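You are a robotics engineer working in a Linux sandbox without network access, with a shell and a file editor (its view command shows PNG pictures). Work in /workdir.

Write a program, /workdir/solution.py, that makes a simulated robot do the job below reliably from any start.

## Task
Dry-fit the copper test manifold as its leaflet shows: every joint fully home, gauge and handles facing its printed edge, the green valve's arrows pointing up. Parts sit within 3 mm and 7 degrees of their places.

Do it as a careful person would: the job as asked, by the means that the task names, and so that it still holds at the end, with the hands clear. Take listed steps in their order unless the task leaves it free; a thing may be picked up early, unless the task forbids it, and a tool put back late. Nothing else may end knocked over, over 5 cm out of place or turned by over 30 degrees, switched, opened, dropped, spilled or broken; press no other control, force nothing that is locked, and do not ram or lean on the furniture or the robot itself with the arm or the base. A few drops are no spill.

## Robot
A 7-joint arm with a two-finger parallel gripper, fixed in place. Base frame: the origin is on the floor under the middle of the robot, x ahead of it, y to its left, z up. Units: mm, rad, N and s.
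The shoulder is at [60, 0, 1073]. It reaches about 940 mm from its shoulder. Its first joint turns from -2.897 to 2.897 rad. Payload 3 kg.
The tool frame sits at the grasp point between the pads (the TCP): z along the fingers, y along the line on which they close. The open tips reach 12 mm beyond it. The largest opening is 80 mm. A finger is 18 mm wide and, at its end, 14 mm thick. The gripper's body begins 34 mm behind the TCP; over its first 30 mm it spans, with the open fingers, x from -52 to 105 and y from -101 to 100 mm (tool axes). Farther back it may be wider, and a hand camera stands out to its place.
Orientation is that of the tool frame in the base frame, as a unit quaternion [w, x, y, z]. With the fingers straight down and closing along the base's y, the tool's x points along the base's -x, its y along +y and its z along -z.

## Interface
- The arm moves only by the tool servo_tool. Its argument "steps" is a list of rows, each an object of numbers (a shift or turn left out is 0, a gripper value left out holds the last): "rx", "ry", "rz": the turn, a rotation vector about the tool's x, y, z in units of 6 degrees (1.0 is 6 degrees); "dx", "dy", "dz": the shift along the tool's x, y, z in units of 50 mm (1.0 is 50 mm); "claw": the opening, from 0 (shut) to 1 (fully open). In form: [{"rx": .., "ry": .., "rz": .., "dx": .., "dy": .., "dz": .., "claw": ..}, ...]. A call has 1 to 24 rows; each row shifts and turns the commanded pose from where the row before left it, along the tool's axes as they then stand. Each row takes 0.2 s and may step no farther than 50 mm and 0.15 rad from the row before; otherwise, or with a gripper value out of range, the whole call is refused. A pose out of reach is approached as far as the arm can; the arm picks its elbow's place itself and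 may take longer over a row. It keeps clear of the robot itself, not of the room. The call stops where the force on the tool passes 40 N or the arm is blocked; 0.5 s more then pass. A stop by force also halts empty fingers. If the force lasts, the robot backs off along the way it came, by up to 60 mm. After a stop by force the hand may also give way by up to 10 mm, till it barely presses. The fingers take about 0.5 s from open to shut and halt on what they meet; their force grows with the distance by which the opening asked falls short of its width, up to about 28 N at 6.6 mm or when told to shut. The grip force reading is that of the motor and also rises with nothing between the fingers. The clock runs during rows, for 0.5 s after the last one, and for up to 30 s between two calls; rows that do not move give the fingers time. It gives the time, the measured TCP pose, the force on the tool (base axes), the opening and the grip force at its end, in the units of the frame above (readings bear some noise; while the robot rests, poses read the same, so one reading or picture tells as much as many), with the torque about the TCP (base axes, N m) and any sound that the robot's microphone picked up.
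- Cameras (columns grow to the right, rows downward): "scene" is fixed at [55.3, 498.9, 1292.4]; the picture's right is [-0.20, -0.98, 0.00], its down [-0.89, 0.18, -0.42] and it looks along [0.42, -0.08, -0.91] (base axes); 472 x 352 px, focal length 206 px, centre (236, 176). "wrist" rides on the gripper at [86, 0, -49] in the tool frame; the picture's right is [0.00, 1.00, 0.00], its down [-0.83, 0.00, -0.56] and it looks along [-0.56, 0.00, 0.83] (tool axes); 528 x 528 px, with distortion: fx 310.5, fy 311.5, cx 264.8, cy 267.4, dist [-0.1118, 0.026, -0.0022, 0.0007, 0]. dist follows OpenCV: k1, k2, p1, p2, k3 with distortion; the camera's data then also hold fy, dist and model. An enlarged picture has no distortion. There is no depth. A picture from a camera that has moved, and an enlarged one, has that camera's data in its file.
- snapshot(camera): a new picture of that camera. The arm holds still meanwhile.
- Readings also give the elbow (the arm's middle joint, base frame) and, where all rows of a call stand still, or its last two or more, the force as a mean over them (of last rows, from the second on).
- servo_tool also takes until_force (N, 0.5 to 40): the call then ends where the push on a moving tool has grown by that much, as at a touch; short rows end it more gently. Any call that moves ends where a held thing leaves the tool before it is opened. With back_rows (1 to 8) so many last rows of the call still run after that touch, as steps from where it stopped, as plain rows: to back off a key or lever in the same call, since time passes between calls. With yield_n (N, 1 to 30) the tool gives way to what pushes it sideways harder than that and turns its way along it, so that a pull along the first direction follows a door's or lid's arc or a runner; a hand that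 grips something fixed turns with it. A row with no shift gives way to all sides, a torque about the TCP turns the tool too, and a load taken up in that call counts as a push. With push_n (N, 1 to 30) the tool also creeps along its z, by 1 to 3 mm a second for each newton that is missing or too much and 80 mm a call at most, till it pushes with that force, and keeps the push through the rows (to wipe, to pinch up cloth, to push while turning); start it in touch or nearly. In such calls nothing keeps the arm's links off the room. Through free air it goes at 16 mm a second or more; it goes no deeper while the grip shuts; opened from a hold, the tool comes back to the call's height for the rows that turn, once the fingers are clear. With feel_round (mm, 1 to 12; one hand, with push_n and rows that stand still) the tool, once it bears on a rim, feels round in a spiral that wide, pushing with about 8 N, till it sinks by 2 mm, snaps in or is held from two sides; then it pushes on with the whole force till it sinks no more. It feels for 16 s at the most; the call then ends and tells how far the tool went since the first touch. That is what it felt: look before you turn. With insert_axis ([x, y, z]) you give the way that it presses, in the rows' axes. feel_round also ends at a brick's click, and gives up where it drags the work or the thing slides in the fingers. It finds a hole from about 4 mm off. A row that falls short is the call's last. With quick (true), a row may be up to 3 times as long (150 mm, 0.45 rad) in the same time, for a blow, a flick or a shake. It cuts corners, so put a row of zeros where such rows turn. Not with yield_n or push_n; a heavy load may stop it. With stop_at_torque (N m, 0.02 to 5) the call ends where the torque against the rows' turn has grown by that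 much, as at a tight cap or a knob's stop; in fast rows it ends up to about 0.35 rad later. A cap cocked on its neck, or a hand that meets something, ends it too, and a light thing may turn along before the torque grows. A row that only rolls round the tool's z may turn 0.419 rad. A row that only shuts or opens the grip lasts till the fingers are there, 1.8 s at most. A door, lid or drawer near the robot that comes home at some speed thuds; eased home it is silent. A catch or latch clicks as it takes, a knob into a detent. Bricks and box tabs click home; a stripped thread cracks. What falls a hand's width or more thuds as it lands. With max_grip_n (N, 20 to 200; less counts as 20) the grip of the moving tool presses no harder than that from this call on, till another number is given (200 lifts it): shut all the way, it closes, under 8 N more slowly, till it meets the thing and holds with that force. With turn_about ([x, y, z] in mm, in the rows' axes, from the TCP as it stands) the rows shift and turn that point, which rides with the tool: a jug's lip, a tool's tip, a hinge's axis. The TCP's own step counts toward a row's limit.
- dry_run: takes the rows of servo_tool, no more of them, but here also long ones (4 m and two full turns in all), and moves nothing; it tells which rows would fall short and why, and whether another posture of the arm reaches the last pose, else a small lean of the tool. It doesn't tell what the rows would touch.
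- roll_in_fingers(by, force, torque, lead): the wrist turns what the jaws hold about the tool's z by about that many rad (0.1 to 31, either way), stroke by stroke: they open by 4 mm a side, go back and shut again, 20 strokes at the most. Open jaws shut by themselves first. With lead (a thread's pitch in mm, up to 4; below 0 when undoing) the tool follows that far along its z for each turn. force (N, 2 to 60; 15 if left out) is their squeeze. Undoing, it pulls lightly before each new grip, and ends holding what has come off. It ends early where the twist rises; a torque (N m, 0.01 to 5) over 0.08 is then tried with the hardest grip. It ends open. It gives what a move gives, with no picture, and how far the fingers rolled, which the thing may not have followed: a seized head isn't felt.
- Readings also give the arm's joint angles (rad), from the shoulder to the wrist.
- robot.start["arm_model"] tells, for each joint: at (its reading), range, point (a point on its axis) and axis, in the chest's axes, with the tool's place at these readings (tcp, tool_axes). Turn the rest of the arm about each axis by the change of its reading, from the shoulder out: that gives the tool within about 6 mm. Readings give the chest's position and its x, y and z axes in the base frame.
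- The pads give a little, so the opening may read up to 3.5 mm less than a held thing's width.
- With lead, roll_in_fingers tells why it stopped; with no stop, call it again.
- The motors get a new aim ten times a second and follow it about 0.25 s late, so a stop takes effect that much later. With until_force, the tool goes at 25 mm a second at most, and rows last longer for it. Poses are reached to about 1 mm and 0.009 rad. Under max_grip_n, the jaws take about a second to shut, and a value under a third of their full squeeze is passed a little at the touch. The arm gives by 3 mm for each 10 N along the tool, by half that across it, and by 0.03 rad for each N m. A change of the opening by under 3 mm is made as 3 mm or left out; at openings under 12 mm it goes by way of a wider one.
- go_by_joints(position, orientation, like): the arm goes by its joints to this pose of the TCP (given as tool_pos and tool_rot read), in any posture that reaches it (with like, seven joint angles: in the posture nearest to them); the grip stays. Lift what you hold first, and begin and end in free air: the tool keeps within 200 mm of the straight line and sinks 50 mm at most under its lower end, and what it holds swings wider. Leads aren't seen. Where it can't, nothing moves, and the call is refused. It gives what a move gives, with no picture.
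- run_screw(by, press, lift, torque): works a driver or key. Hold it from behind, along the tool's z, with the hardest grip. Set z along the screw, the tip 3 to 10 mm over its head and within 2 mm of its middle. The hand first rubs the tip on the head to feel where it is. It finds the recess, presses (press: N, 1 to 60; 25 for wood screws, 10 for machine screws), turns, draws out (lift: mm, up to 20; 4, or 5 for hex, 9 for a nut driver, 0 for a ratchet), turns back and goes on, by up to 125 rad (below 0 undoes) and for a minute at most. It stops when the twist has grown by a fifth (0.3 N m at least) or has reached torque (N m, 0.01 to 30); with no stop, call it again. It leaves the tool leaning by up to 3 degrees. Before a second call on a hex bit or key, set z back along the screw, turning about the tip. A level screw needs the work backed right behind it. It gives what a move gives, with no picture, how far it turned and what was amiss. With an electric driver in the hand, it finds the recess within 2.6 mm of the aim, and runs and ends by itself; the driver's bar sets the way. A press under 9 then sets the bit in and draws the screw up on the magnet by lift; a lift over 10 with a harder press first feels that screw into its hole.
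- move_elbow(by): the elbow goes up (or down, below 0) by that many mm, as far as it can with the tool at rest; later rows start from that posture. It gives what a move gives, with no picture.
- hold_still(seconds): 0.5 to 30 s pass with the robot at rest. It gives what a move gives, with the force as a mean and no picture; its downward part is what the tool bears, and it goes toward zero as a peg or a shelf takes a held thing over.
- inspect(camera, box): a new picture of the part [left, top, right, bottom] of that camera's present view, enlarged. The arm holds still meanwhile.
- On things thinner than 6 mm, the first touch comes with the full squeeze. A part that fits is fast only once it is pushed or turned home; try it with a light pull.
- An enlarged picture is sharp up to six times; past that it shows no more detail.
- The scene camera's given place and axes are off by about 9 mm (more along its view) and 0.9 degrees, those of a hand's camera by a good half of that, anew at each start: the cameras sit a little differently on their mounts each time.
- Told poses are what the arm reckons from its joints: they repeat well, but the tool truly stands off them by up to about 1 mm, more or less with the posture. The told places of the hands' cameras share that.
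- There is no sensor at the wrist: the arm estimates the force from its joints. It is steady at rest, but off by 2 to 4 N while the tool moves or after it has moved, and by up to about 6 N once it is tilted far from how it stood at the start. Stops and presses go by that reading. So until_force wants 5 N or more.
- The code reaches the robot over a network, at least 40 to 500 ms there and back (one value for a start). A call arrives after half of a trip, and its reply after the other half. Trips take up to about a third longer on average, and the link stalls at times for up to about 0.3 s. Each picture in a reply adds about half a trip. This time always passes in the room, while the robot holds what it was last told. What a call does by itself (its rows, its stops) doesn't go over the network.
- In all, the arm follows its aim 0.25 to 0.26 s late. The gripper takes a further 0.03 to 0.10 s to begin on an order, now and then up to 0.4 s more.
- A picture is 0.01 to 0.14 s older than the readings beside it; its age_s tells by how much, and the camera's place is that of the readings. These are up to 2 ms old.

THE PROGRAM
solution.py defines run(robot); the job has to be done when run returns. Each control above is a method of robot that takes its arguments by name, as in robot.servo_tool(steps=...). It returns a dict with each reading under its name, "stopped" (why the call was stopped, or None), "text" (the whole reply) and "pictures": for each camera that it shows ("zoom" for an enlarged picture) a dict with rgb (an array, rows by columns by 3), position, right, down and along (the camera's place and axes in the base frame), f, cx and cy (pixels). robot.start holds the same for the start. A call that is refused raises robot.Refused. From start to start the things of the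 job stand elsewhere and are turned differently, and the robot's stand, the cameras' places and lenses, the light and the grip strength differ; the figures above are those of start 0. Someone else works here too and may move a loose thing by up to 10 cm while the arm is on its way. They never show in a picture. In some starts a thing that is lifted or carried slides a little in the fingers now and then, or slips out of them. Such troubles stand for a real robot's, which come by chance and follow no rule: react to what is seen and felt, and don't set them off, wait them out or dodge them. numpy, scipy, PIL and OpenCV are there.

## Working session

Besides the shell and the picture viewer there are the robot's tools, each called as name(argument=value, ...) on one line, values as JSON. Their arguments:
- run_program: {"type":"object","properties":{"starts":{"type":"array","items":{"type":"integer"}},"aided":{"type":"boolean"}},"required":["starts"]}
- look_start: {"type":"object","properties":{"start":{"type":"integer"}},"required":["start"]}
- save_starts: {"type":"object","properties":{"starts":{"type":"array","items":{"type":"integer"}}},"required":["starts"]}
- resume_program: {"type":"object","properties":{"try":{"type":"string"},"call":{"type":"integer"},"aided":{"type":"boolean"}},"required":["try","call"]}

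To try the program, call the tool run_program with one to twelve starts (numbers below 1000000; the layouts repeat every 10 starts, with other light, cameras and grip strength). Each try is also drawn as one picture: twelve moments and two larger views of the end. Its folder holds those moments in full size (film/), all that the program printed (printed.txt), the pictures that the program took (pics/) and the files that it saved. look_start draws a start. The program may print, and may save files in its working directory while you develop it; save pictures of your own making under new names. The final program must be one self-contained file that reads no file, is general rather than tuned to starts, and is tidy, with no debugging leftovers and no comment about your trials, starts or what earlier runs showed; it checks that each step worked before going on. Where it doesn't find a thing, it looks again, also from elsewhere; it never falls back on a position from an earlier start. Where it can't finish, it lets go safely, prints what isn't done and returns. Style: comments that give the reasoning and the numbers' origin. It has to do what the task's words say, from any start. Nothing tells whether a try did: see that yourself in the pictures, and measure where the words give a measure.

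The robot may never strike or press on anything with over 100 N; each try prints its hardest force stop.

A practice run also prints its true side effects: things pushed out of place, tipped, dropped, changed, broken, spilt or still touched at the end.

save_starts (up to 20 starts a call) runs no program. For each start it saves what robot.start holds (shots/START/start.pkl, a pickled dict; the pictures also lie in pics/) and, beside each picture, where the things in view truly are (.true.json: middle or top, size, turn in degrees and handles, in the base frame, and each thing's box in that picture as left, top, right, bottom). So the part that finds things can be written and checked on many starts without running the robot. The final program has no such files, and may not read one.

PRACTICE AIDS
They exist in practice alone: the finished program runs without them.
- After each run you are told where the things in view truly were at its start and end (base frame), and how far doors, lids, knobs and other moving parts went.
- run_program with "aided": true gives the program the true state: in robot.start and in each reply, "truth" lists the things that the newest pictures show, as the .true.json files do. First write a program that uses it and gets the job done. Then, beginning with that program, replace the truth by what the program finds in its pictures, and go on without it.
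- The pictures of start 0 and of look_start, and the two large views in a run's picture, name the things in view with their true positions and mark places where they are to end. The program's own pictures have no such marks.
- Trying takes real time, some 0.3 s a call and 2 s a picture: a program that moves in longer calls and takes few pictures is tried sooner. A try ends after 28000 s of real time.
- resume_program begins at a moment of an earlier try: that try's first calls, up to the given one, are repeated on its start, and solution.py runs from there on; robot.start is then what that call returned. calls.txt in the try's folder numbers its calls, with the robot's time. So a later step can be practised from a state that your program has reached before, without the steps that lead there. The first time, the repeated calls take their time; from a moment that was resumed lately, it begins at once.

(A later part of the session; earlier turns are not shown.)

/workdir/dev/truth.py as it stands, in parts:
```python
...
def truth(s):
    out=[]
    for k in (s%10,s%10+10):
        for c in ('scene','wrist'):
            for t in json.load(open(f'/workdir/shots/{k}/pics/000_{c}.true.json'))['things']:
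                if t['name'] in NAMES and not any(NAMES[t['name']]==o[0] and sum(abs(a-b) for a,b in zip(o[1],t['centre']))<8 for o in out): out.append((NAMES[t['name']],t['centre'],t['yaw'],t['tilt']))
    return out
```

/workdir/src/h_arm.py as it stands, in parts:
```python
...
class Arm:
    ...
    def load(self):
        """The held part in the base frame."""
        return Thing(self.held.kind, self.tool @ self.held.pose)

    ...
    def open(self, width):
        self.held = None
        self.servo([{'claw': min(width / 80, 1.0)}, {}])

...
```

run_program(starts=[205,206,207,208,209])

```text
start 205: the program ran to its end; ended at 1373 s after 712 calls; force stops 0; side effects: none; picture: runs/045_start205/film.png
truly, at the start (base frame, mm): short copper riser middle [115.0, 431.0, 755.0], turned 151.0 degrees; blue ball cock middle [602.0, 275.0, 778.0], turned -134.0 degrees; short copper riser middle [388.0, 598.0, 755.0], turned 110.0 degrees; manifold gauge middle [720.0, 318.0, 770.0], turned 11.0 degrees; medium copper riser middle [274.0, 648.0, 785.0], turned -38.0 degrees; wheel valve middle [395.0, 295.0, 757.0], turned 106.0 degrees; hose tail middle [243.0, 795.0, 755.0], turned 21.0 degrees; medium copper riser middle [231.0, 682.0, 785.0], turned -38.0 degrees; check valve middle [484.0, 262.0, 759.0], turned 81.0 degrees; short copper riser middle [105.0, 702.0, 738.0], turned -129.0 degrees; return bend middle [355.0, 472.0, 782.0], turned -55.0 degrees; long copper riser middle [188.0, 716.0, 821.0], turned -38.0 degrees; short copper riser middle [257.0, 334.0, 755.0], turned 136.0 degrees; blue ball cock middle [296.0, 261.0, 760.0], turned 27.0 degrees; short copper riser middle [298.0, 394.0, 755.0], turned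 -158.0 degrees; air silencer middle [550.0, 314.0, 774.0], turned -137.0 degrees
truly, at the end (base frame, mm): short copper riser middle [522.0, 339.0, 871.0], turned -130.0 degrees; blue ball cock middle [304.0, 545.0, 834.0], turned -45.0 degrees; short copper riser middle [311.0, 552.0, 797.0], turned 39.0 degrees; manifold gauge middle [309.0, 552.0, 918.0], turned -45.0 degrees; medium copper riser middle [364.0, 498.0, 810.0], turned -86.0 degrees; wheel valve middle [346.0, 481.0, 856.0], turned -45.0 degrees; hose tail middle [362.0, 497.0, 892.0], turned 179.0 degrees; medium copper riser middle [417.0, 445.0, 809.0], turned -73.0 degrees; check valve middle [417.0, 445.0, 858.0], turned -122.0 degrees; short copper riser middle [417.0, 445.0, 894.0], turned -138.0 degrees; return bend middle [444.0, 419.0, 934.0], turned 135.0 degrees; long copper riser middle [470.0, 392.0, 845.0], turned -14.0 degrees; short copper riser middle [310.0, 552.0, 871.0], turned 85.0 degrees; blue ball cock middle [516.0, 333.0, 834.0], turned -46.0 degrees; air silencer middle [522.0, 339.0, 903.0], turned 104.0 degrees; fittings board middle [605.0, 165.0, 747.0], turned -39.0 degrees
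Set back: the ball cock is not where it was seen.
Set back: the ball cock is not where it was seen.
The manifold is dry-fitted and checked.

start 206: the program ran to its end; ended at 1174 s after 617 calls; force stops 0; side effects: none; picture: runs/045_start206/film.png
truly, at the start (base frame, mm): short copper riser middle [45.0, 468.0, 755.0], turned -4.0 degrees; blue ball cock middle [199.0, 365.0, 760.0], turned -72.0 degrees; short copper riser middle [93.0, 511.0, 755.0], turned -60.0 degrees; manifold gauge middle [604.0, 222.0, 788.0], turned 69.0 degrees; medium copper riser middle [231.0, 749.0, 785.0], turned -51.0 degrees; wheel valve middle [538.0, 59.0, 757.0], turned -14.0 degrees; hose tail middle [-12.0, 797.0, 755.0], turned -52.0 degrees; medium copper riser middle [196.0, 792.0, 785.0], turned -51.0 degrees; check valve middle [269.0, 273.0, 759.0], turned -120.0 degrees; short copper riser middle [280.0, 383.0, 755.0], turned 26.0 degrees; return bend middle [45.0, 568.0, 763.0], turned -163.0 degrees; long copper riser middle [162.0, 835.0, 821.0], turned -51.0 degrees; blue ball cock middle [408.0, 284.0, 760.0], turned -23.0 degrees; short copper riser middle [114.0, 829.0, 773.0], turned 0.0 degrees; air silencer middle [320.0, 345.0, 755.0], turned -72.0 degrees; fittings board middle [530.0, 247.0, 747.0], turned -45.0 degrees
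truly, at the end (base frame, mm): short copper riser middle [451.0, 410.0, 871.0], turned -106.0 degrees; blue ball cock middle [446.0, 404.0, 834.0], turned -45.0 degrees; short copper riser middle [240.0, 622.0, 871.0], turned -138.0 degrees; manifold gauge middle [239.0, 621.0, 918.0], turned -45.0 degrees; medium copper riser middle [293.0, 569.0, 810.0], turned -36.0 degrees; wheel valve middle [275.0, 552.0, 856.0], turned -47.0 degrees; hose tail middle [291.0, 567.0, 892.0], turned 107.0 degrees; medium copper riser middle [346.0, 516.0, 809.0], turned -16.0 degrees; check valve middle [346.0, 516.0, 858.0], turned 21.0 degrees; short copper riser middle [240.0, 622.0, 797.0], turned -74.0 degrees; return bend middle [373.0, 490.0, 934.0], turned -45.0 degrees; long copper riser middle [400.0, 463.0, 845.0], turned -113.0 degrees; short copper riser middle [452.0, 410.0, 797.0], turned 4.0 degrees; blue ball cock middle [234.0, 616.0, 834.0], turned -44.0 degrees; short copper riser middle [346.0, 516.0, 894.0], turned -42.0 degrees; air silencer middle [451.0, 410.0, 903.0], turned 76.0 degrees
The manifold is dry-fitted and checked.

start 207: the program ran to its end; ended at 1450 s after 658 calls; force stops 0; side effects: none; picture: runs/045_start207/film.png
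truly, at the start (base frame, mm): short copper riser middle [536.0, 628.0, 755.0], turned -76.0 degrees; blue ball cock middle [567.0, 28.0, 760.0], turned 8.0 degrees; short copper riser middle [435.0, 545.0, 755.0], turned 12.0 degrees; manifold gauge middle [506.0, -65.0, 788.0], turned 91.0 degrees; medium copper riser middle [695.0, 480.0, 785.0], turned -90.0 degrees; wheel valve middle [745.0, 55.0, 757.0], turned 13.0 degrees; hose tail middle [545.0, 426.0, 755.0], turned 143.0 degrees; medium copper riser middle [695.0, 535.0, 785.0], turned -90.0 degrees; check valve middle [721.0, 154.0, 759.0], turned -31.0 degrees; short copper riser middle [676.0, 324.0, 774.0], turned 38.0 degrees; return bend middle [447.0, 308.0, 763.0], turned 167.0 degrees; long copper riser middle [695.0, 590.0, 821.0], turned -90.0 degrees; short copper riser middle [628.0, 314.0, 774.0], turned 178.0 degrees; blue ball cock middle [428.0, 144.0, 760.0], turned 72.0 degrees; short copper riser middle [749.0, 547.0, 755.0], turned 165.0 degrees; air silencer middle [513.0, -152.0, 773.0], turned 112.0 degrees
truly, at the end (base frame, mm): short copper riser middle [659.0, 71.0, 871.0], turned 18.0 degrees; blue ball cock middle [651.0, 370.0, 834.0], turned -90.0 degrees; short copper riser middle [659.0, 370.0, 871.0], turned -139.0 degrees; manifold gauge middle [659.0, 370.0, 918.0], turned -90.0 degrees; wheel valve middle [635.0, 295.0, 856.0], turned -89.0 degrees; hose tail middle [657.0, 295.0, 892.0], turned 62.0 degrees; medium copper riser middle [660.0, 220.0, 809.0], turned -45.0 degrees; check valve middle [660.0, 220.0, 858.0], turned 116.0 degrees; short copper riser middle [660.0, 70.0, 797.0], turned -51.0 degrees; return bend middle [660.0, 183.0, 934.0],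 turned -90.0 degrees; long copper riser middle [660.0, 145.0, 845.0], turned -85.0 degrees; short copper riser middle [660.0, 370.0, 797.0], turned 73.0 degrees; blue ball cock middle [650.0, 70.0, 834.0], turned -90.0 degrees; short copper riser middle [660.0, 220.0, 894.0], turned -77.0 degrees; air silencer middle [658.0, 71.0, 903.0], turned 114.0 degrees; pipe board middle [600.0, 535.0, 747.0], turned -90.0 degrees
The manifold is dry-fitted and checked.

start 208: the program ran to its end; ended at 1313 s after 668 calls; force stops 0; side effects: none; picture: runs/045_start208/film.png
truly, at the start (base frame, mm): short copper riser middle [742.0, 381.0, 755.0], turned -142.0 degrees; blue ball cock middle [538.0, -258.0, 778.0], turned 99.0 degrees; short copper riser middle [704.0, 348.0, 755.0], turned -133.0 degrees; manifold gauge middle [499.0, -32.0, 770.0], turned -155.0 degrees; medium copper riser middle [645.0, 380.0, 785.0], turned -90.0 degrees; wheel valve middle [697.0, -159.0, 775.0], turned -83.0 degrees; hose tail middle [410.0, 201.0, 755.0], turned -166.0 degrees; medium copper riser middle [645.0, 435.0, 785.0], turned -90.0 degrees; check valve middle [631.0, -320.0, 743.0], turned -152.0 degrees; short copper riser middle [375.0, 286.0, 755.0], turned 49.0 degrees; return bend middle [456.0, 272.0, 763.0], turned -137.0 degrees; long copper riser middle [645.0, 490.0, 821.0], turned -90.0 degrees; short copper riser middle [485.0, 534.0, 755.0], turned -52.0 degrees; blue ball cock middle [364.0, -154.0, 760.0], turned 48.0 degrees; short copper riser middle [528.0, 549.0, 738.0], turned 0.0 degrees; air silencer middle [435.0, -332.0, 755.0], turned 4.0 degrees
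truly, at the end (base frame, mm): short copper riser middle [610.0, -30.0, 797.0], turned 49.0 degrees; blue ball cock middle [601.0, 270.0, 834.0], turned -90.0 degrees; short copper riser middle [610.0, 270.0, 797.0], turned -108.0 degrees; manifold gauge middle [609.0, 269.0, 918.0], turned -90.0 degrees; medium copper riser middle [610.0, 195.0, 810.0], turned -65.0 degrees; wheel valve middle [585.0, 195.0, 856.0], turned -91.0 degrees; hose tail middle [607.0, 195.0, 892.0], turned -92.0 degrees; medium copper riser middle [610.0, 120.0, 809.0], turned -71.0 degrees; check valve middle [610.0, 120.0, 858.0], turned 22.0 degrees; short copper riser middle [609.0, -30.0, 871.0], turned 27.0 degrees; return bend middle [610.0, 83.0, 934.0], turned -90.0 degrees; long copper riser middle [610.0, 45.0, 845.0], turned -53.0 degrees; short copper riser middle [610.0, 270.0, 871.0], turned -176.0 degrees; blue ball cock middle [600.0, -30.0, 834.0], turned -91.0 degrees; short copper riser middle [610.0, 120.0, 894.0], turned -96.0 degrees; air silencer middle [608.0, -30.0, 903.0], turned -80.0 degrees
Set back: the short riser slipped out of the fingers.
The manifold is dry-fitted and checked.

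start 209: the program ran to its end; ended at 1392 s after 665 calls; force stops 0; side effects: none; picture: runs/045_start209/film.png
truly, at the start (base frame, mm): short copper riser middle [534.0, 316.0, 774.0], turned 162.0 degrees; blue ball cock middle [390.0, 45.0, 760.0], turned -158.0 degrees; short copper riser middle [403.0, 177.0, 755.0], turned -33.0 degrees; manifold gauge middle [602.0, -24.0, 789.0], turned 124.0 degrees; medium copper riser middle [577.0, 360.0, 785.0], turned -82.0 degrees; wheel valve middle [319.0, -121.0, 757.0], turned 157.0 degrees; hose tail middle [341.0, 358.0, 755.0], turned 13.0 degrees; medium copper riser middle [569.0, 414.0, 785.0], turned -82.0 degrees; check valve middle [469.0, -26.0, 759.0], turned -2.0 degrees; short copper riser middle [313.0, 401.0, 755.0], turned -2.0 degrees; return bend middle [471.0, 587.0, 763.0], turned 149.0 degrees; long copper riser middle [561.0, 469.0, 821.0], turned -82.0 degrees; short copper riser middle [527.0, 32.0, 774.0], turned 89.0 degrees; blue ball cock middle [478.0, -330.0, 760.0], turned 95.0 degrees; short copper riser middle [591.0, 551.0, 755.0], turned -118.0 degrees; air silencer middle [685.0, 73.0, 755.0], turned -89.0 degrees
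truly, at the end (base frame, mm): short copper riser middle [560.0, 270.0, 797.0], turned 174.0 degrees; blue ball cock middle [551.0, 270.0, 834.0], turned -90.0 degrees; short copper riser middle [559.0, 270.0, 871.0], turned -34.0 degrees; manifold gauge middle [559.0, 270.0, 918.0], turned -90.0 degrees; medium copper riser middle [559.0, 195.0, 810.0], turned 4.0 degrees; wheel valve middle [535.0, 195.0, 856.0], turned -90.0 degrees; hose tail middle [557.0, 195.0, 892.0], turned -76.0 degrees; medium copper riser middle [560.0, 120.0, 809.0], turned -152.0 degrees; check valve middle [560.0, 120.0, 858.0], turned -97.0 degrees; short copper riser middle [559.0, -30.0, 871.0], turned 178.0 degrees; return bend middle [560.0, 83.0, 934.0], turned -90.0 degrees; long copper riser middle [560.0, 45.0, 845.0], turned -41.0 degrees; blue ball cock middle [550.0, -30.0, 834.0], turned -89.0 degrees; short copper riser middle [560.0, 120.0, 894.0], turned 54.0 degrees; air silencer middle [558.0, -29.0, 903.0], turned -86.0 degrees; fittings board middle [500.0, -200.0, 747.0], turned -90.0 degrees
Set back: the ball cock slipped out of the fingers.
The manifold is dry-fitted and checked.
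```

```bash
cd /workdir && ls runs/045_start205 runs/044_start140; cat dev/hooks.py | head -70; python - <<'EOF'
import pickle
t=pickle.load(open('/workdir/runs/044_start140/truth.pkl','rb'))
print(type(t),len(t))
x=t[-1] if isinstance(t,list) else t[sorted(t)[-1]]
print(str(x)[:1500])
EOF
```

```text
runs/044_start140:
calls.txt
film
film.png
log.txt
pics
places.npy
printed.txt
solution.py
start.pkl
states.pkl
truth.pkl

runs/045_start205:
calls.txt
film
film.png
pics
printed.txt
solution.py


# ---- development hooks
import pickle as _pk, time as _tm, sys as _sy
cv2.setNumThreads(1)
np.set_printoptions(suppress=True, precision=2, linewidth=200)
_LOG = open('log.txt', 'w'); _T0 = _tm.time(); _EV = []; _JOB = []; _TR = [None]; _N = [0]
def _f(x):
    if isinstance(x, (float, np.floating)): return f'{x:.2f}'
    if isinstance(x, (list, tuple)): return '(' + ' '.join(_f(y) for y in x) + ')'
    return str(x)
def log(*a):
    s = ' '.join(_f(x) for x in a); _LOG.write(f'[{_N[0]} {_tm.time()-_T0:.0f}s] ' + s + '\n'); _LOG.flush()
_NAMES = {'short copper riser':'short riser','medium copper riser':'medium riser','long copper riser':'long riser','blue ball cock':'ball cock','air silencer':'silencer','manifold gauge':'gauge'}
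def tr(thing):
    T = _TR[0]
    if not T: return ''
    T = T['things'] if isinstance(T, dict) else T
    c = [t for t in T if _NAMES.get(t['name'], t['name']) == thing.kind.name]
    if not c: return 'T:none'
    t = min(c, key=lambda t: np.linalg.norm(thing.centre - t['centre']))
    d = np.array(t['centre']) - thing.centre
    return 'T:%s yaw %s tilt %d/%d' % (d.round(1), '-' if thing.kind.spins else round(float(np.degrees(wrap(np.radians(t['yaw']) - heading(thing.pose[:3, 0])))), 1), t['tilt'], round(np.degrees(angle_between(thing.pose[:3, 2], Z))))
def trace(arm, args):
    r = arm.now
    if r['stopped'] and 'until_force' not in args and 'push_n' not in args or 'heard' in r['text'] or 'short' in r['text']:
        log('  reply', r['stopped'], r['text'].split(']]')[-1][-200:].strip())
def _state(job):
    sc, arm = job.scene, job.arm
    d = dict(error=arm.camera.error, cast=arm.camera.cast, in_tool=arm.camera.in_tool, opening=arm.opening, tool=arm.tool, q=arm.now['joint angles'],
             held=arm.held and (arm.held.kind.name, arm.held.pose.copy()), refused=list(arm.planner.refused))
    if sc: d.update(manifold=sc.manifold.pose, furniture=[(t.kind.name, t.pose) for t in sc.furniture], loose=[(t.kind.name, t.pose, t.merit) for t in sc.loose],
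                    fitted=[(SLOTS.index(s), t.pose) for s, t in sc.fitted.items()])
    return d
class _Spy:
    def __init__(s, robot): s._r = robot; s.start = robot.start; s.Refused = robot.Refused
    def __getattr__(s, name):
        f = getattr(s._r, name)
        def g(**k):
            _N[0] += 1
            if _JOB:
                with open('states.pkl', 'ab') as h: _pk.dump((_N[0], name, k if name != 'servo_tool' else {a: b for a, b in k.items() if a != 'steps'}, _state(_JOB[0])), h)
            r = f(**k)
            if 'truth' in r and name in ('inspect', 'snapshot'):
                _TR[0] = r['truth']
                with open('truth.pkl', 'ab') as h: _pk.dump((_N[0], r['truth']), h)
            return r
        return g
_init = Job.__init__
def _new(self, robot): _init(self, _Spy(robot)); _JOB.append(self); _pk.dump({k: v for k, v in robot.start.items() if k != 'pictures'}, open('start.pkl', 'wb'))
Job.__init__ = _new
def report(job):
    sc = job.scene; np.save('places.npy', sc.places)
    log('furniture', [(t.kind.name, sc.local(t.pose[:3, 3])[:2].round(), round(t.merit, 2)) for t in sc.furniture], len(sc.places))
    for t in sc.loose: log('  ', t.kind.name, sc.local(t.centre).round(), round(np.degrees(angle_between(t.pose[:3, 2], Z))), t.merit)
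def finish(job):
    print('fitted', len(job.scene.fitted) if job.scene else None, 'calls', _N[0], 'real', round(_tm.time() - _T0), 'cpu', round(_tm.process_time()))
<class 'tuple'> 2Traceback (most recent call last):
  File "<stdin>", line 4, in <module>
TypeError: '<' not supported between instances of 'list' and 'int'
```

```bash
cd /workdir && cat > dev/k7.py <<'EOF'
import pickle,glob,numpy as np,sys
np.set_printoptions(suppress=True,precision=2,linewidth=200)
def load(f):
    out=[]
    with open(f,'rb') as h:
        while True:
            try: out.append(pickle.load(h))
            except EOFError: return out
first=True
for f in sorted(glob.glob('/workdir/runs/04[034]_*/truth.pkl')+glob.glob('/workdir/runs/03[457]_*/truth.pkl')):
    T=load(f); last={}
    for n,t in T[-30:]:
        t=t['things'] if isinstance(t,dict) else t
        for x in t:
            if x['name'] in('hose tail','wheel valve','check valve','long copper riser'): last[x['name']]=x
            if x['name']=='medium copper riser': last.setdefault('m',{})[tuple(np.round(np.array(x['centre'][:2])/20))]=x
    if first: print(last['hose tail'],last['wheel valve']); first=False
    try:
        h,w=last['hose tail'],last['wheel valve']; ms=list(last['m'].values())
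        m2=min(ms,key=lambda m:np.linalg.norm(np.subtract(m['centre'],h['centre'])[:2])); m3=min(ms,key=lambda m:np.linalg.norm(np.subtract(m['centre'],last['check valve']['centre'])[:2]))
        l=np.array(last['long copper riser']['centre'][:2]); s3=np.array(m3['centre'][:2]); yaw=np.arctan2(*(l-s3)[::-1]); yaw=np.round(yaw/(np.pi/4))*np.pi/4
        ex=np.array([np.cos(yaw),np.sin(yaw)]); ey=np.array([-ex[1],ex[0]]); s2=(s3+l-75*ex)/2-75*ex
        o=lambda x:np.array([(x['centre'][:2]-s2)@ex,(x['centre'][:2]-s2)@ey,x['centre'][2]])
        print(f.split('/')[3],'riser',o(m2),m2['tilt'],'wheel',o(w),w['tilt'],'tail',o(h),h['tilt'],round(np.linalg.norm(o(h)[:2]),2))
    except Exception as e: print(f,repr(e))
EOF
python dev/k7.py
```

```text
{'name': 'hose tail', 'centre': [256.0, 603.0, 892.0], 'size': [23.0, 20.0, 50.0], 'yaw': -74.0, 'tilt': 2, 'foot_top_z': [867.0, 917.0]} {'name': 'wheel valve', 'centre': [240.0, 587.0, 856.0], 'size': [51.0, 73.0, 56.0], 'yaw': -46.0, 'tilt': 2, 'foot_top_z': [827.0, 886.0]}
034_start101 riser [  0.42  -0.35 810.  ] 1 wheel [ -0.28 -25.1  856.  ] 2 tail [ -0.28  -2.47 892.  ] 2 2.49
034_start103 riser [ 75.  -0. 809.] 0 wheel [ -0. -25. 856.] 2 tail [ 68. 101. 740.] 85 121.76
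034_start104 riser [ -0.64  -0.71 810.  ] 1 wheel [  0.07 -25.46 856.  ] 2 tail [ -0.64  -3.54 892.  ] 2 3.59
034_start105 riser [  0.78  -0.71 810.  ] 1 wheel [  0.07 -25.46 856.  ] 2 tail [  0.78  -3.54 892.  ] 2 3.62
034_start106 riser [ -0.28  -0.35 809.  ] 1 wheel [  0.42 -25.1  856.  ] 2 tail [  0.42  -2.47 892.  ] 2 2.51
034_start109 riser [ -0.  -1. 810.] 1 wheel [  1. -25. 856.] 2 tail [ -0.  -3. 892.] 2 3.0
035_start110 riser [  0.07   0.   810.  ] 1 wheel [ -0.64 -24.75 856.  ] 2 tail [  0.07  -2.83 892.  ] 2 2.83
035_start112 riser [ -0.  -1. 810.] 1 wheel [ -0. -25. 856.] 2 tail [ -0.  -3. 892.] 2 3.0
035_start113 riser [  0.   0. 810.] 1 wheel [  1. -25. 856.] 2 tail [ -0.  -3. 892.] 2 3.0
035_start115 riser [  0.42  -0.35 810.  ] 1 wheel [ -0.28 -25.1  856.  ] 2 tail [  0.42  -3.18 892.  ] 2 3.21
035_start117 riser [ -0.  -1. 810.] 1 wheel [  1. -25. 856.] 2 tail [  1.  -3. 892.] 2 3.16
035_start118 riser [ -0.  -1. 810.] 1 wheel [ -0. -25. 856.] 2 tail [ -0.  -3. 892.] 2 3.0
037_start120 riser [  0.07   0.   810.  ] 1 wheel [  0.78 -24.75 856.  ] 2 tail [  0.07  -2.83 892.  ] 2 2.83
037_start121 riser [ 57.35  -0.   785.  ] 0 wheel [-373.99  159.81  757.  ] 3 tail [-42.36 204.35 755.  ] 0 208.7
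037_start124 riser [  0.07  -1.41 810.  ] 1 wheel [  0.07 -25.46 856.  ] 178 tail [  0.07  -2.83 892.  ] 2 2.83
037_start126 riser [ -0.28  -0.35 810.  ] 1 wheel [  0.42 -25.1  856.  ] 2 tail [ -0.28  -3.18 892.  ] 2 3.19
037_start127 riser [ -0.  -1. 810.] 1 wheel [  1. -25. 856.] 2 tail [ -0.  -3. 892.] 2 3.0
037_start129 riser [ -0.  -1. 810.] 1 wheel [ -0. -25. 856.] 2 tail [ -0.  -3. 892.] 2 3.0
040_start130 riser [  0.07   0.   810.  ] 1 wheel [  0.78 -24.75 856.  ] 2 tail [  0.07  -2.83 892.  ] 2 2.83
040_start131 riser [  0.07  -0.   809.  ] 0 wheel [-425.61 -220.62  757.  ] 3 tail [ -55.08 -171.12  755.  ] 0 179.77
040_start132 riser [ -0.  -1. 810.] 1 wheel [ -0. -25. 856.] 2 tail [ -0.  -3. 892.] 2 3.0
040_start133 riser [ -0.  -1. 810.] 1 wheel [ -0. -25. 856.] 2 tail [ -0.  -3. 892.] 2 3.0
040_start134 riser [ -0.64  -0.71 810.  ] 1 wheel [  0.07 -25.46 856.  ] 178 tail [  0.07  -2.83 892.  ] 2 2.83
043_start135 riser [  0.78  -0.71 810.  ] 1 wheel [  0.07 -25.46 856.  ] 2 tail [  0.78  -3.54 892.  ] 2 3.62
043_start136 riser [  0.07  -0.   810.  ] 1 wheel [ -0.64 -24.75 856.  ] 2 tail [  0.07  -2.83 892.  ] 2 2.83
043_start137 riser [  0.   0. 810.] 1 wheel [ -0. -25. 856.] 2 tail [ -0.  -3. 892.] 2 3.0
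043_start138 riser [ -0.  -1. 810.] 1 wheel [ -0. -25. 856.] 2 tail [ -0.  -3. 892.] 2 3.0
043_start139 riser [ -0.  -1. 810.] 1 wheel [  1. -25. 856.] 2 tail [  1.  -3. 892.] 2 3.16
044_start140 riser [ -0.64  -0.71 810.  ] 1 wheel [ -1.34 -25.46 856.  ] 2 tail [ -0.64  -3.54 892.  ] 2 3.59
044_start141 riser [  0.78  -0.71 810.  ] 1 wheel [  0.07 -25.46 856.  ] 2 tail [  0.78  -3.54 892.  ] 2 3.62
044_start142 riser [  0.   0. 810.] 1 wheel [ -0. -25. 856.] 2 tail [ -0.  -3. 892.] 2 3.0
044_start143 riser [  0.   0. 810.] 1 wheel [ -0. -25. 856.] 2 tail [ -0.  -2. 892.] 2 2.0
044_start144 riser [ -0.64  -0.71 810.  ] 1 wheel [  0.07 -25.46 856.  ] 2 tail [ -0.64  -3.54 892.  ] 2 3.59
```

View /workdir/runs/045_start208/film.png

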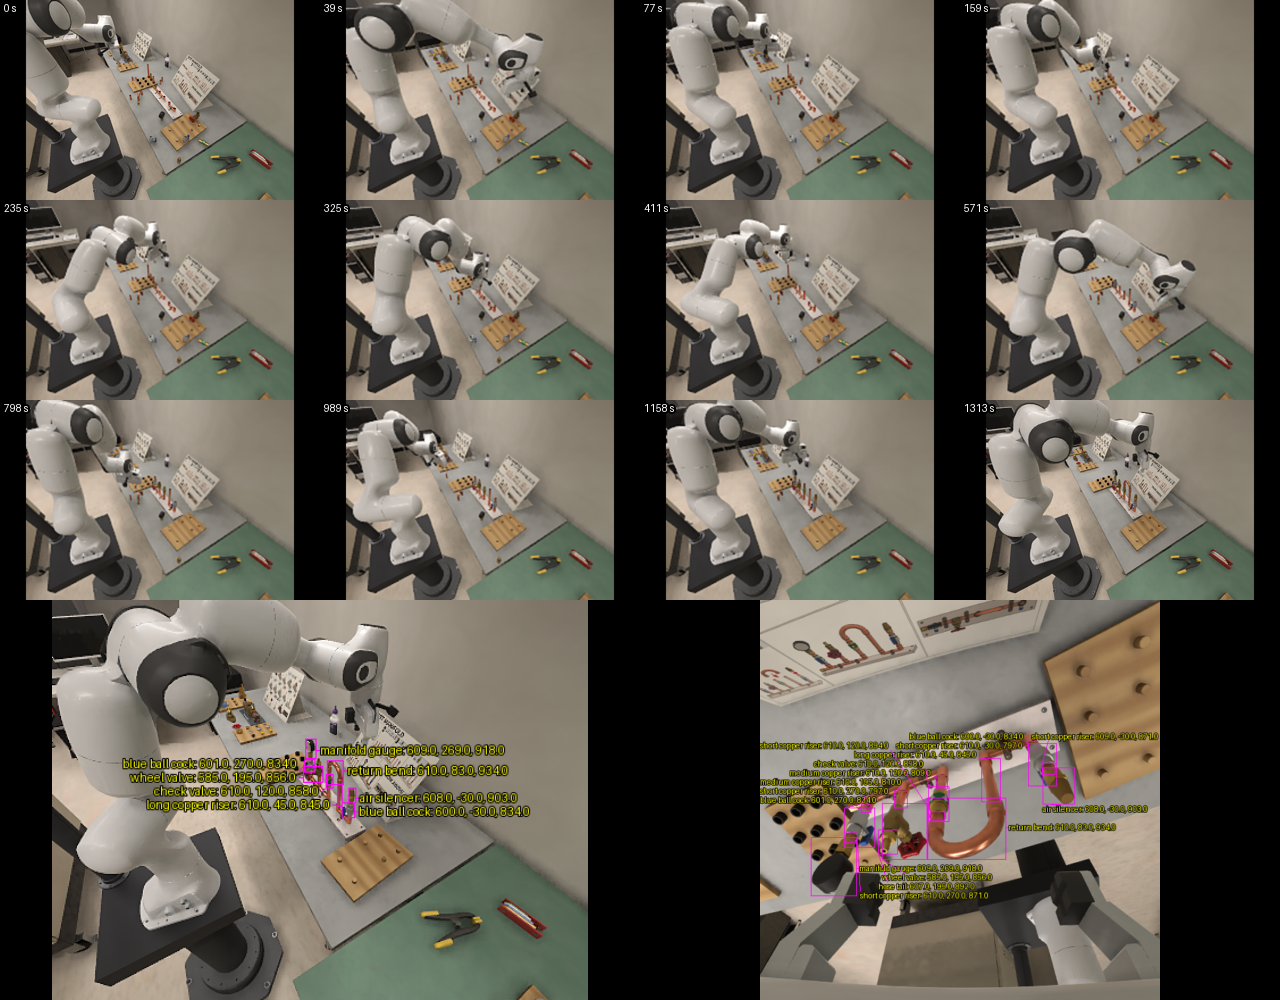

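run_program(starts=[210,211,212,213,214])

```text
start 210: the program ran to its end; ended at 1307 s after 644 calls; force stops 0; side effects: none; picture: runs/046_start210/film.png
truly, at the start (base frame, mm): short copper riser middle [125.0, 733.0, 755.0], turned -76.0 degrees; blue ball cock middle [597.0, -49.0, 760.0], turned -141.0 degrees; short copper riser middle [140.0, 356.0, 755.0], turned 77.0 degrees; manifold gauge middle [782.0, 120.0, 770.0], turned 87.0 degrees; medium copper riser middle [293.0, 619.0, 785.0], turned -45.0 degrees; wheel valve middle [433.0, 174.0, 757.0], turned -76.0 degrees; hose tail middle [211.0, 758.0, 755.0], turned -104.0 degrees; medium copper riser middle [255.0, 658.0, 785.0], turned -45.0 degrees; check valve middle [542.0, 443.0, 759.0], turned -122.0 degrees; short copper riser middle [217.0, 445.0, 755.0], turned -137.0 degrees; return bend middle [233.0, 332.0, 763.0], turned 113.0 degrees; long copper riser middle [216.0, 697.0, 821.0], turned -45.0 degrees; short copper riser middle [136.0, 425.0, 755.0], turned -162.0 degrees; blue ball cock middle [313.0, 229.0, 760.0], turned -171.0 degrees; short copper riser middle [157.0, 601.0, 773.0], turned 0.0 degrees; air silencer middle [535.0, 234.0, 741.0], turned 6.0 degrees
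truly, at the end (base frame, mm): short copper riser middle [346.0, 516.0, 871.0], turned 63.0 degrees; blue ball cock middle [340.0, 510.0, 834.0], turned -44.0 degrees; short copper riser middle [453.0, 410.0, 894.0], turned 121.0 degrees; manifold gauge middle [345.0, 516.0, 918.0], turned -45.0 degrees; wheel valve middle [382.0, 445.0, 856.0], turned -45.0 degrees; hose tail middle [397.0, 461.0, 892.0], turned 60.0 degrees; medium copper riser middle [453.0, 410.0, 809.0], turned -54.0 degrees; check valve middle [453.0, 410.0, 858.0], turned -32.0 degrees; short copper riser middle [346.0, 516.0, 797.0], turned -94.0 degrees; return bend middle [479.0, 384.0, 934.0], turned 135.0 degrees; long copper riser middle [506.0, 357.0, 845.0], turned -55.0 degrees; short copper riser middle [557.0, 304.0, 871.0], turned -172.0 degrees; blue ball cock middle [552.0, 297.0, 834.0], turned -44.0 degrees; short copper riser middle [559.0, 304.0, 797.0], turned 6.0 degrees; air silencer middle [557.0, 304.0, 903.0], turned 15.0 degrees; manifold leaflet middle [574.0, 672.0, 863.0], turned -57.0 degrees
The manifold is dry-fitted and checked.

start 211: the program ran to its end; ended at 1894 s after 871 calls; force stops 0; side effects: none; picture: runs/046_start211/film.png
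truly, at the start (base frame, mm): short copper riser middle [66.0, 592.0, 738.0], turned -135.0 degrees; blue ball cock middle [266.0, 544.0, 779.0], turned 162.0 degrees; short copper riser middle [225.0, 615.0, 774.0], turned -116.0 degrees; manifold gauge middle [473.0, 483.0, 770.0], turned 178.0 degrees; medium copper riser middle [152.0, 760.0, 785.0], turned -45.0 degrees; wheel valve middle [344.0, 342.0, 757.0], turned 163.0 degrees; hose tail middle [78.0, 545.0, 755.0], turned -53.0 degrees; medium copper riser middle [113.0, 799.0, 785.0], turned -45.0 degrees; check valve middle [648.0, 296.0, 777.0], turned 132.0 degrees; short copper riser middle [237.0, 734.0, 755.0], turned 47.0 degrees; return bend middle [-56.0, 817.0, 763.0], turned 82.0 degrees; long copper riser middle [74.0, 838.0, 821.0], turned -45.0 degrees; short copper riser middle [257.0, 704.0, 755.0], turned 28.0 degrees; blue ball cock middle [539.0, 137.0, 742.0], turned 39.0 degrees; short copper riser middle [36.0, 684.0, 773.0], turned 4.0 degrees; air silencer middle [535.0, 497.0, 755.0], turned 31.0 degrees
truly, at the end (base frame, mm): short copper riser middle [416.0, 445.0, 871.0], turned -167.0 degrees; blue ball cock middle [198.0, 651.0, 834.0], turned -46.0 degrees; short copper riser middle [311.0, 552.0, 894.0], turned -16.0 degrees; manifold gauge middle [203.0, 657.0, 918.0], turned -45.0 degrees; medium copper riser middle [258.0, 604.0, 810.0], turned 25.0 degrees; wheel valve middle [240.0, 587.0, 856.0], turned -45.0 degrees; hose tail middle [256.0, 603.0, 892.0], turned -1.0 degrees; medium copper riser middle [311.0, 552.0, 809.0], turned -6.0 degrees; check valve middle [311.0, 552.0, 858.0], turned 78.0 degrees; short copper riser middle [205.0, 658.0,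 797.0], turned -3.0 degrees; return bend middle [337.0, 525.0, 934.0], turned 135.0 degrees; long copper riser middle [364.0, 499.0, 845.0], turned 58.0 degrees; blue ball cock middle [410.0, 439.0, 834.0], turned -45.0 degrees; short copper riser middle [204.0, 657.0, 871.0], turned -36.0 degrees; air silencer middle [415.0, 444.0, 903.0], turned -62.0 degrees; fittings board middle [528.0, 287.0, 747.0], turned -48.0 degrees
Set back: the short riser slipped out of the fingers.
Set back: the short riser slipped out of the fingers.
Set back: the short riser is not where it was seen.
The manifold is dry-fitted and checked.

start 212: the program ran to its end; ended at 2215 s after 1058 calls; force stops 0; side effects: none; picture: runs/046_start212/film.png
truly, at the start (base frame, mm): short copper riser middle [392.0, 9.0, 755.0], turned -14.0 degrees; blue ball cock middle [632.0, -172.0, 760.0], turned 94.0 degrees; short copper riser middle [686.0, 300.0, 755.0], turned -128.0 degrees; manifold gauge middle [420.0, -317.0, 788.0], turned -22.0 degrees; medium copper riser middle [606.0, 325.0, 785.0], turned -90.0 degrees; wheel valve middle [383.0, -408.0, 757.0], turned -88.0 degrees; hose tail middle [588.0, 20.0, 774.0], turned -98.0 degrees; medium copper riser middle [606.0, 380.0, 785.0], turned -90.0 degrees; check valve middle [381.0, -203.0, 759.0], turned -118.0 degrees; short copper riser middle [573.0, 473.0, 755.0], turned -72.0 degrees; return bend middle [455.0, 132.0, 763.0], turned -106.0 degrees; long copper riser middle [607.0, 435.0, 821.0], turned -90.0 degrees; short copper riser middle [640.0, 263.0, 755.0], turned -30.0 degrees; blue ball cock middle [693.0, -332.0, 760.0], turned 57.0 degrees; short copper riser middle [520.0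, 404.0, 773.0], turned 77.0 degrees; air silencer middle [539.0, -257.0, 773.0], turned 93.0 degrees
truly, at the end (base frame, mm): short copper riser middle [560.0, 20.0, 894.0], turned 30.0 degrees; blue ball cock middle [550.0, 170.0, 834.0], turned -90.0 degrees; short copper riser middle [559.0, 171.0, 871.0], turned -142.0 degrees; manifold gauge middle [558.0, 171.0, 918.0], turned -90.0 degrees; medium copper riser middle [559.0, 95.0, 810.0], turned -129.0 degrees; wheel valve middle [535.0, 95.0, 856.0], turned -90.0 degrees; hose tail middle [557.0, 95.0, 892.0], turned -134.0 degrees; medium copper riser middle [560.0, 20.0, 809.0], turned -82.0 degrees; check valve middle [560.0, 20.0, 858.0], turned 62.0 degrees; short copper riser middle [559.0, -130.0, 871.0], turned -22.0 degrees; return bend middle [560.0, -18.0, 934.0], turned 90.0 degrees; long copper riser middle [560.0, -55.0, 845.0], turned -152.0 degrees; blue ball cock middle [551.0, -130.0, 834.0], turned -89.0 degrees; air silencer middle [559.0, -130.0, 903.0], turned 124.0 degrees; fittings board middle [489.0, -306.0, 747.0], turned -93.0 degrees; manifold leaflet middle [847.0, 51.0, 863.0], turned -91.0 degrees
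Set back: the short riser slipped out of the fingers.
Set back: the short riser slipped out of the fingers.
Set back: the fingers did not close on the short riser as planned.
Set back: the short riser seems to have been moved.
Set back: the fingers met something on the way to the silencer.
Set back: the return bend slipped out of the fingers.
The manifold is dry-fitted and checked.

start 213: the program ran to its end; ended at 1446 s after 644 calls; force stops 0; side effects: none; picture: runs/046_start213/film.png
truly, at the start (base frame, mm): short copper riser middle [667.0, 527.0, 755.0], turned 35.0 degrees; blue ball cock middle [464.0, 105.0, 760.0], turned 128.0 degrees; short copper riser middle [516.0, 585.0, 755.0], turned -134.0 degrees; manifold gauge middle [677.0, -32.0, 770.0], turned 105.0 degrees; medium copper riser middle [646.0, 422.0, 785.0], turned -79.0 degrees; wheel valve middle [637.0, -114.0, 765.0], turned -62.0 degrees; hose tail middle [428.0, 573.0, 740.0], turned 17.0 degrees; medium copper riser middle [636.0, 476.0, 785.0], turned -79.0 degrees; check valve middle [608.0, -256.0, 759.0], turned -3.0 degrees; short copper riser middle [381.0, 298.0, 755.0], turned 74.0 degrees; return bend middle [559.0, 139.0, 774.0], turned 70.0 degrees; long copper riser middle [626.0, 530.0, 821.0], turned -79.0 degrees; short copper riser middle [680.0, 284.0, 755.0], turned -157.0 degrees; blue ball cock middle [732.0, -247.0, 760.0], turned 17.0 degrees; short copper riser middle [680.0, 582.0, 755.0], turned -34.0 degrees; air silencer middle [650.0, 116.0, 774.0], turned 85.0 degrees
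truly, at the end (base frame, mm): short copper riser middle [609.0, 21.0, 871.0], turned 149.0 degrees; blue ball cock middle [601.0, 320.0, 834.0], turned -90.0 degrees; manifold gauge middle [609.0, 320.0, 918.0], turned -90.0 degrees; medium copper riser middle [610.0, 245.0, 810.0], turned -6.0 degrees; wheel valve middle [585.0, 245.0, 856.0], turned -90.0 degrees; hose tail middle [607.0, 246.0, 892.0], turned 94.0 degrees; medium copper riser middle [610.0, 170.0, 809.0], turned -127.0 degrees; check valve middle [610.0, 170.0, 858.0], turned -145.0 degrees; short copper riser middle [610.0, 320.0, 871.0], turned -133.0 degrees; return bend middle [610.0, 132.0, 934.0], turned -90.0 degrees; long copper riser middle [610.0, 95.0, 845.0], turned -168.0 degrees; short copper riser middle [610.0, 320.0, 797.0], turned -155.0 degrees; blue ball cock middle [600.0, 20.0, 834.0], turned -90.0 degrees; short copper riser middle [610.0, 170.0, 894.0], turned -65.0 degrees; air silencer middle [608.0, 21.0, 903.0], turned -166.0 degrees; fittings board middle [509.0, -138.0, 747.0], turned -87.0 degrees
The manifold is dry-fitted and checked.

start 214: the program ran to its end; ended at 1790 s after 832 calls; force stops 0; side effects: none; picture: runs/046_start214/film.png
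truly, at the start (base frame, mm): short copper riser middle [302.0, 476.0, 755.0], turned -6.0 degrees; blue ball cock middle [558.0, 29.0, 760.0], turned -57.0 degrees; short copper riser middle [1.0, 724.0, 755.0], turned -132.0 degrees; manifold gauge middle [509.0, 100.0, 788.0], turned 86.0 degrees; medium copper riser middle [244.0, 718.0, 785.0], turned -38.0 degrees; wheel valve middle [670.0, 144.0, 748.0], turned -107.0 degrees; hose tail middle [279.0, 698.0, 755.0], turned 115.0 degrees; medium copper riser middle [201.0, 752.0, 785.0], turned -38.0 degrees; check valve middle [339.0, 335.0, 759.0], turned 99.0 degrees; short copper riser middle [-8.0, 518.0, 755.0], turned -148.0 degrees; return bend middle [194.0, 494.0, 763.0], turned 107.0 degrees; long copper riser middle [157.0, 785.0, 821.0], turned -38.0 degrees; short copper riser middle [288.0, 547.0, 774.0], turned 147.0 degrees; blue ball cock middle [391.0, 189.0, 760.0], turned 37.0 degrees; short copper riser middle [-35.0, 595.0, 755.0], turned -100.0 degrees; air silencer middle [583.0, 456.0, 755.0], turned 118.0 degrees
truly, at the end (base frame, mm): short copper riser middle [275.0, 587.0, 797.0], turned 31.0 degrees; blue ball cock middle [481.0, 368.0, 834.0], turned -46.0 degrees; short copper riser middle [275.0, 587.0, 871.0], turned 5.0 degrees; manifold gauge middle [274.0, 586.0, 918.0], turned -45.0 degrees; medium copper riser middle [328.0, 534.0, 810.0], turned -93.0 degrees; wheel valve middle [311.0, 516.0, 856.0], turned -45.0 degrees; hose tail middle [327.0, 532.0, 892.0], turned 166.0 degrees; medium copper riser middle [382.0, 481.0, 809.0], turned -84.0 degrees; check valve middle [382.0, 481.0, 858.0], turned -135.0 degrees; short copper riser middle [487.0, 374.0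, 871.0], turned -87.0 degrees; return bend middle [408.0, 454.0, 934.0], turned 135.0 degrees; long copper riser middle [435.0, 428.0, 845.0], turned -64.0 degrees; blue ball cock middle [268.0, 581.0, 834.0], turned -47.0 degrees; short copper riser middle [382.0, 481.0, 894.0], turned -53.0 degrees; air silencer middle [487.0, 374.0, 903.0], turned 164.0 degrees; fittings board middle [568.0, 222.0, 747.0], turned -41.0 degrees
Set back: the return bend slipped out of the fingers.
Set back: the wheel valve slipped out of the fingers.
Set back: the hose tail slipped out of the fingers.
The manifold is dry-fitted and checked.
```

```bash
cd /workdir && ls runs/046_start214/pics | tail -4; f=$(ls runs/046_start214/pics/*.json | tail -1); cat $f | tr -d ' \n' | cut -c1-600; echo; cat > dev/k8.py <<'EOF'
import glob,json,sys,numpy as np,cv2
S3={0:(452.55,410.12),1:(311.13,551.54),2:(560,20),3:(610,170),4:(381.8,480.8),5:(417.2,445.5),6:(346.5,516.2),7:(660,220),8:(610,120),9:(560,120)}
rows=[[],[]]
for run in sys.argv[1:]:
    n=int(run.split('start')[1]); c=np.array([*S3[n%10],858.]); got=[]
    for j in sorted(glob.glob(f'/workdir/runs/{run}/pics/*zoom*.json'),key=lambda s:int(s.split('/')[-1].split('_')[0]))[::-1]:
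        d=json.load(open(j)); R=np.array([d['right'],d['down'],d['along']]); p=R@(c-d['position'])
        im=None
        if p[2]>150 and np.hypot(*p[:2])<14 and d['along'][2]>-0.8:
            im=cv2.imread(j[:-5]+'.png'); u,v=d['cx']+d['f']*p[0]/p[2],d['cy']+d['f']*p[1]/p[2]; r=d['f']*30/p[2]
            up=R@np.array([0,0,1.]); a=np.degrees(np.arctan2(up[0],-up[1]))
            M=cv2.getRotationMatrix2D((u,v),a,110/r); M[:,2]+=np.array([64,110])-(u,v)
            im=cv2.warpAffine(im,M,(128,220),flags=cv2.INTER_CUBIC); cv2.putText(im,f"{n} #{j.split('/')[-1].split('_')[0]}",(2,12),0,0.42,(0,255,255),1); got.append(im)
            if len(got)==2: break
    for k in (0,1): rows[k].append(got[k] if k<len(got) else np.zeros((220,128,3),np.uint8))
cv2.imwrite('/workdir/view/a.png',np.vstack([np.hstack(r) for r in rows]))
EOF
python dev/k8.py $(cd runs; ls -d 045_* 046_*)
```

```text
888_zoom.json
888_zoom.png
891_zoom.json
891_zoom.png
{"position":[386.1,280.7,1081.8],"right":[-0.9914,0.1309,0.0007],"down":[0.0854,0.643,0.761],"along":[0.0992,0.7546,-0.6487],"f":702.4,"cx":244.5,"cy":257.9,"age_s":0.095}
```

View /workdir/view/a.png

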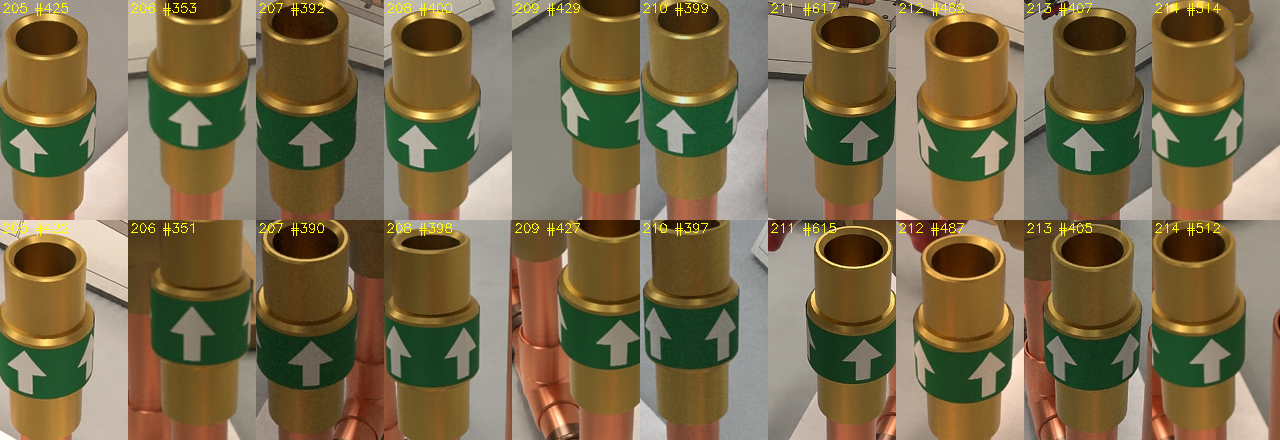

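View /workdir/runs/046_start212/film.png

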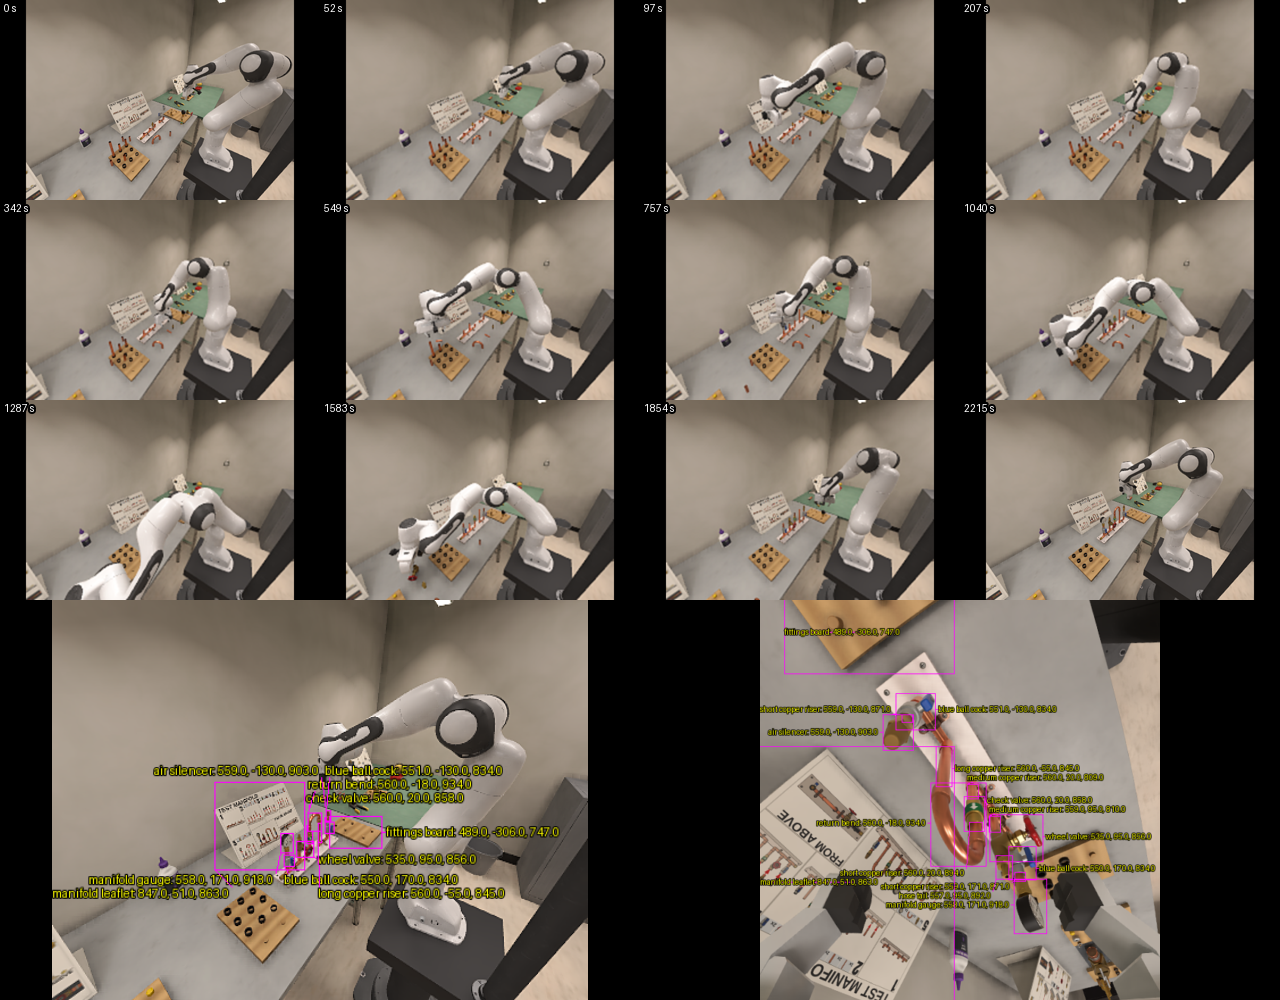

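```bash
cd /workdir && cp solution.py dev/bak/final_046.py && sed -n '700,712p' runs/046_start212/calls.txt; grep -v "servo_tool$\|inspect$\|snapshot$" runs/046_start212/calls.txt | cut -c1-140 | head -40
```

```text
700 1538.5 s servo_tool
701 1540.2 s servo_tool
702 1541.3 s servo_tool
703 1542.9 s servo_tool
704 1547.5 s servo_tool
705 1548.8 s servo_tool
706 1549.0 s inspect
707 1550.9 s servo_tool
708 1552.7 s servo_tool
709 1554.0 s servo_tool
710 1555.3 s servo_tool
711 1557.2 s servo_tool
712 1558.8 s servo_tool
176 407.8 s go_by_joints
320 718.8 s go_by_joints
543 1180.3 s go_by_joints
554 1200.6 s go_by_joints
662 1459.0 s go_by_joints
695 1530.2 s go_by_joints
787 1714.4 s go_by_joints
940 1984.1 s go_by_joints
1037 2177.4 s go_by_joints
```

```bash
cd /workdir && cat > dev/k9.py <<'EOF'
import glob,sys,numpy as np,cv2
run,a,b=sys.argv[1],int(sys.argv[2]),int(sys.argv[3]); S=int(sys.argv[4]) if len(sys.argv)>4 else 128
fs=sorted(glob.glob(f'/workdir/runs/{run}/pics/*.png'),key=lambda s:int(s.split('/')[-1].split('_')[0]))
ims=[]
for f in fs:
    n=int(f.split('/')[-1].split('_')[0])
    if a<=n<=b:
        im=cv2.resize(cv2.imread(f),(S,S),interpolation=cv2.INTER_AREA); cv2.putText(im,str(n),(2,12),0,0.42,(0,255,255),1); ims.append(im)
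W=1280//S
while len(ims)%W: ims.append(np.zeros((S,S,3),np.uint8))
cv2.imwrite('/workdir/view/a.png',np.vstack([np.hstack(ims[i:i+W]) for i in range(0,len(ims),W)])); print(len(ims))
EOF
python dev/k9.py 046_start212 560 900
```

```text
80
```

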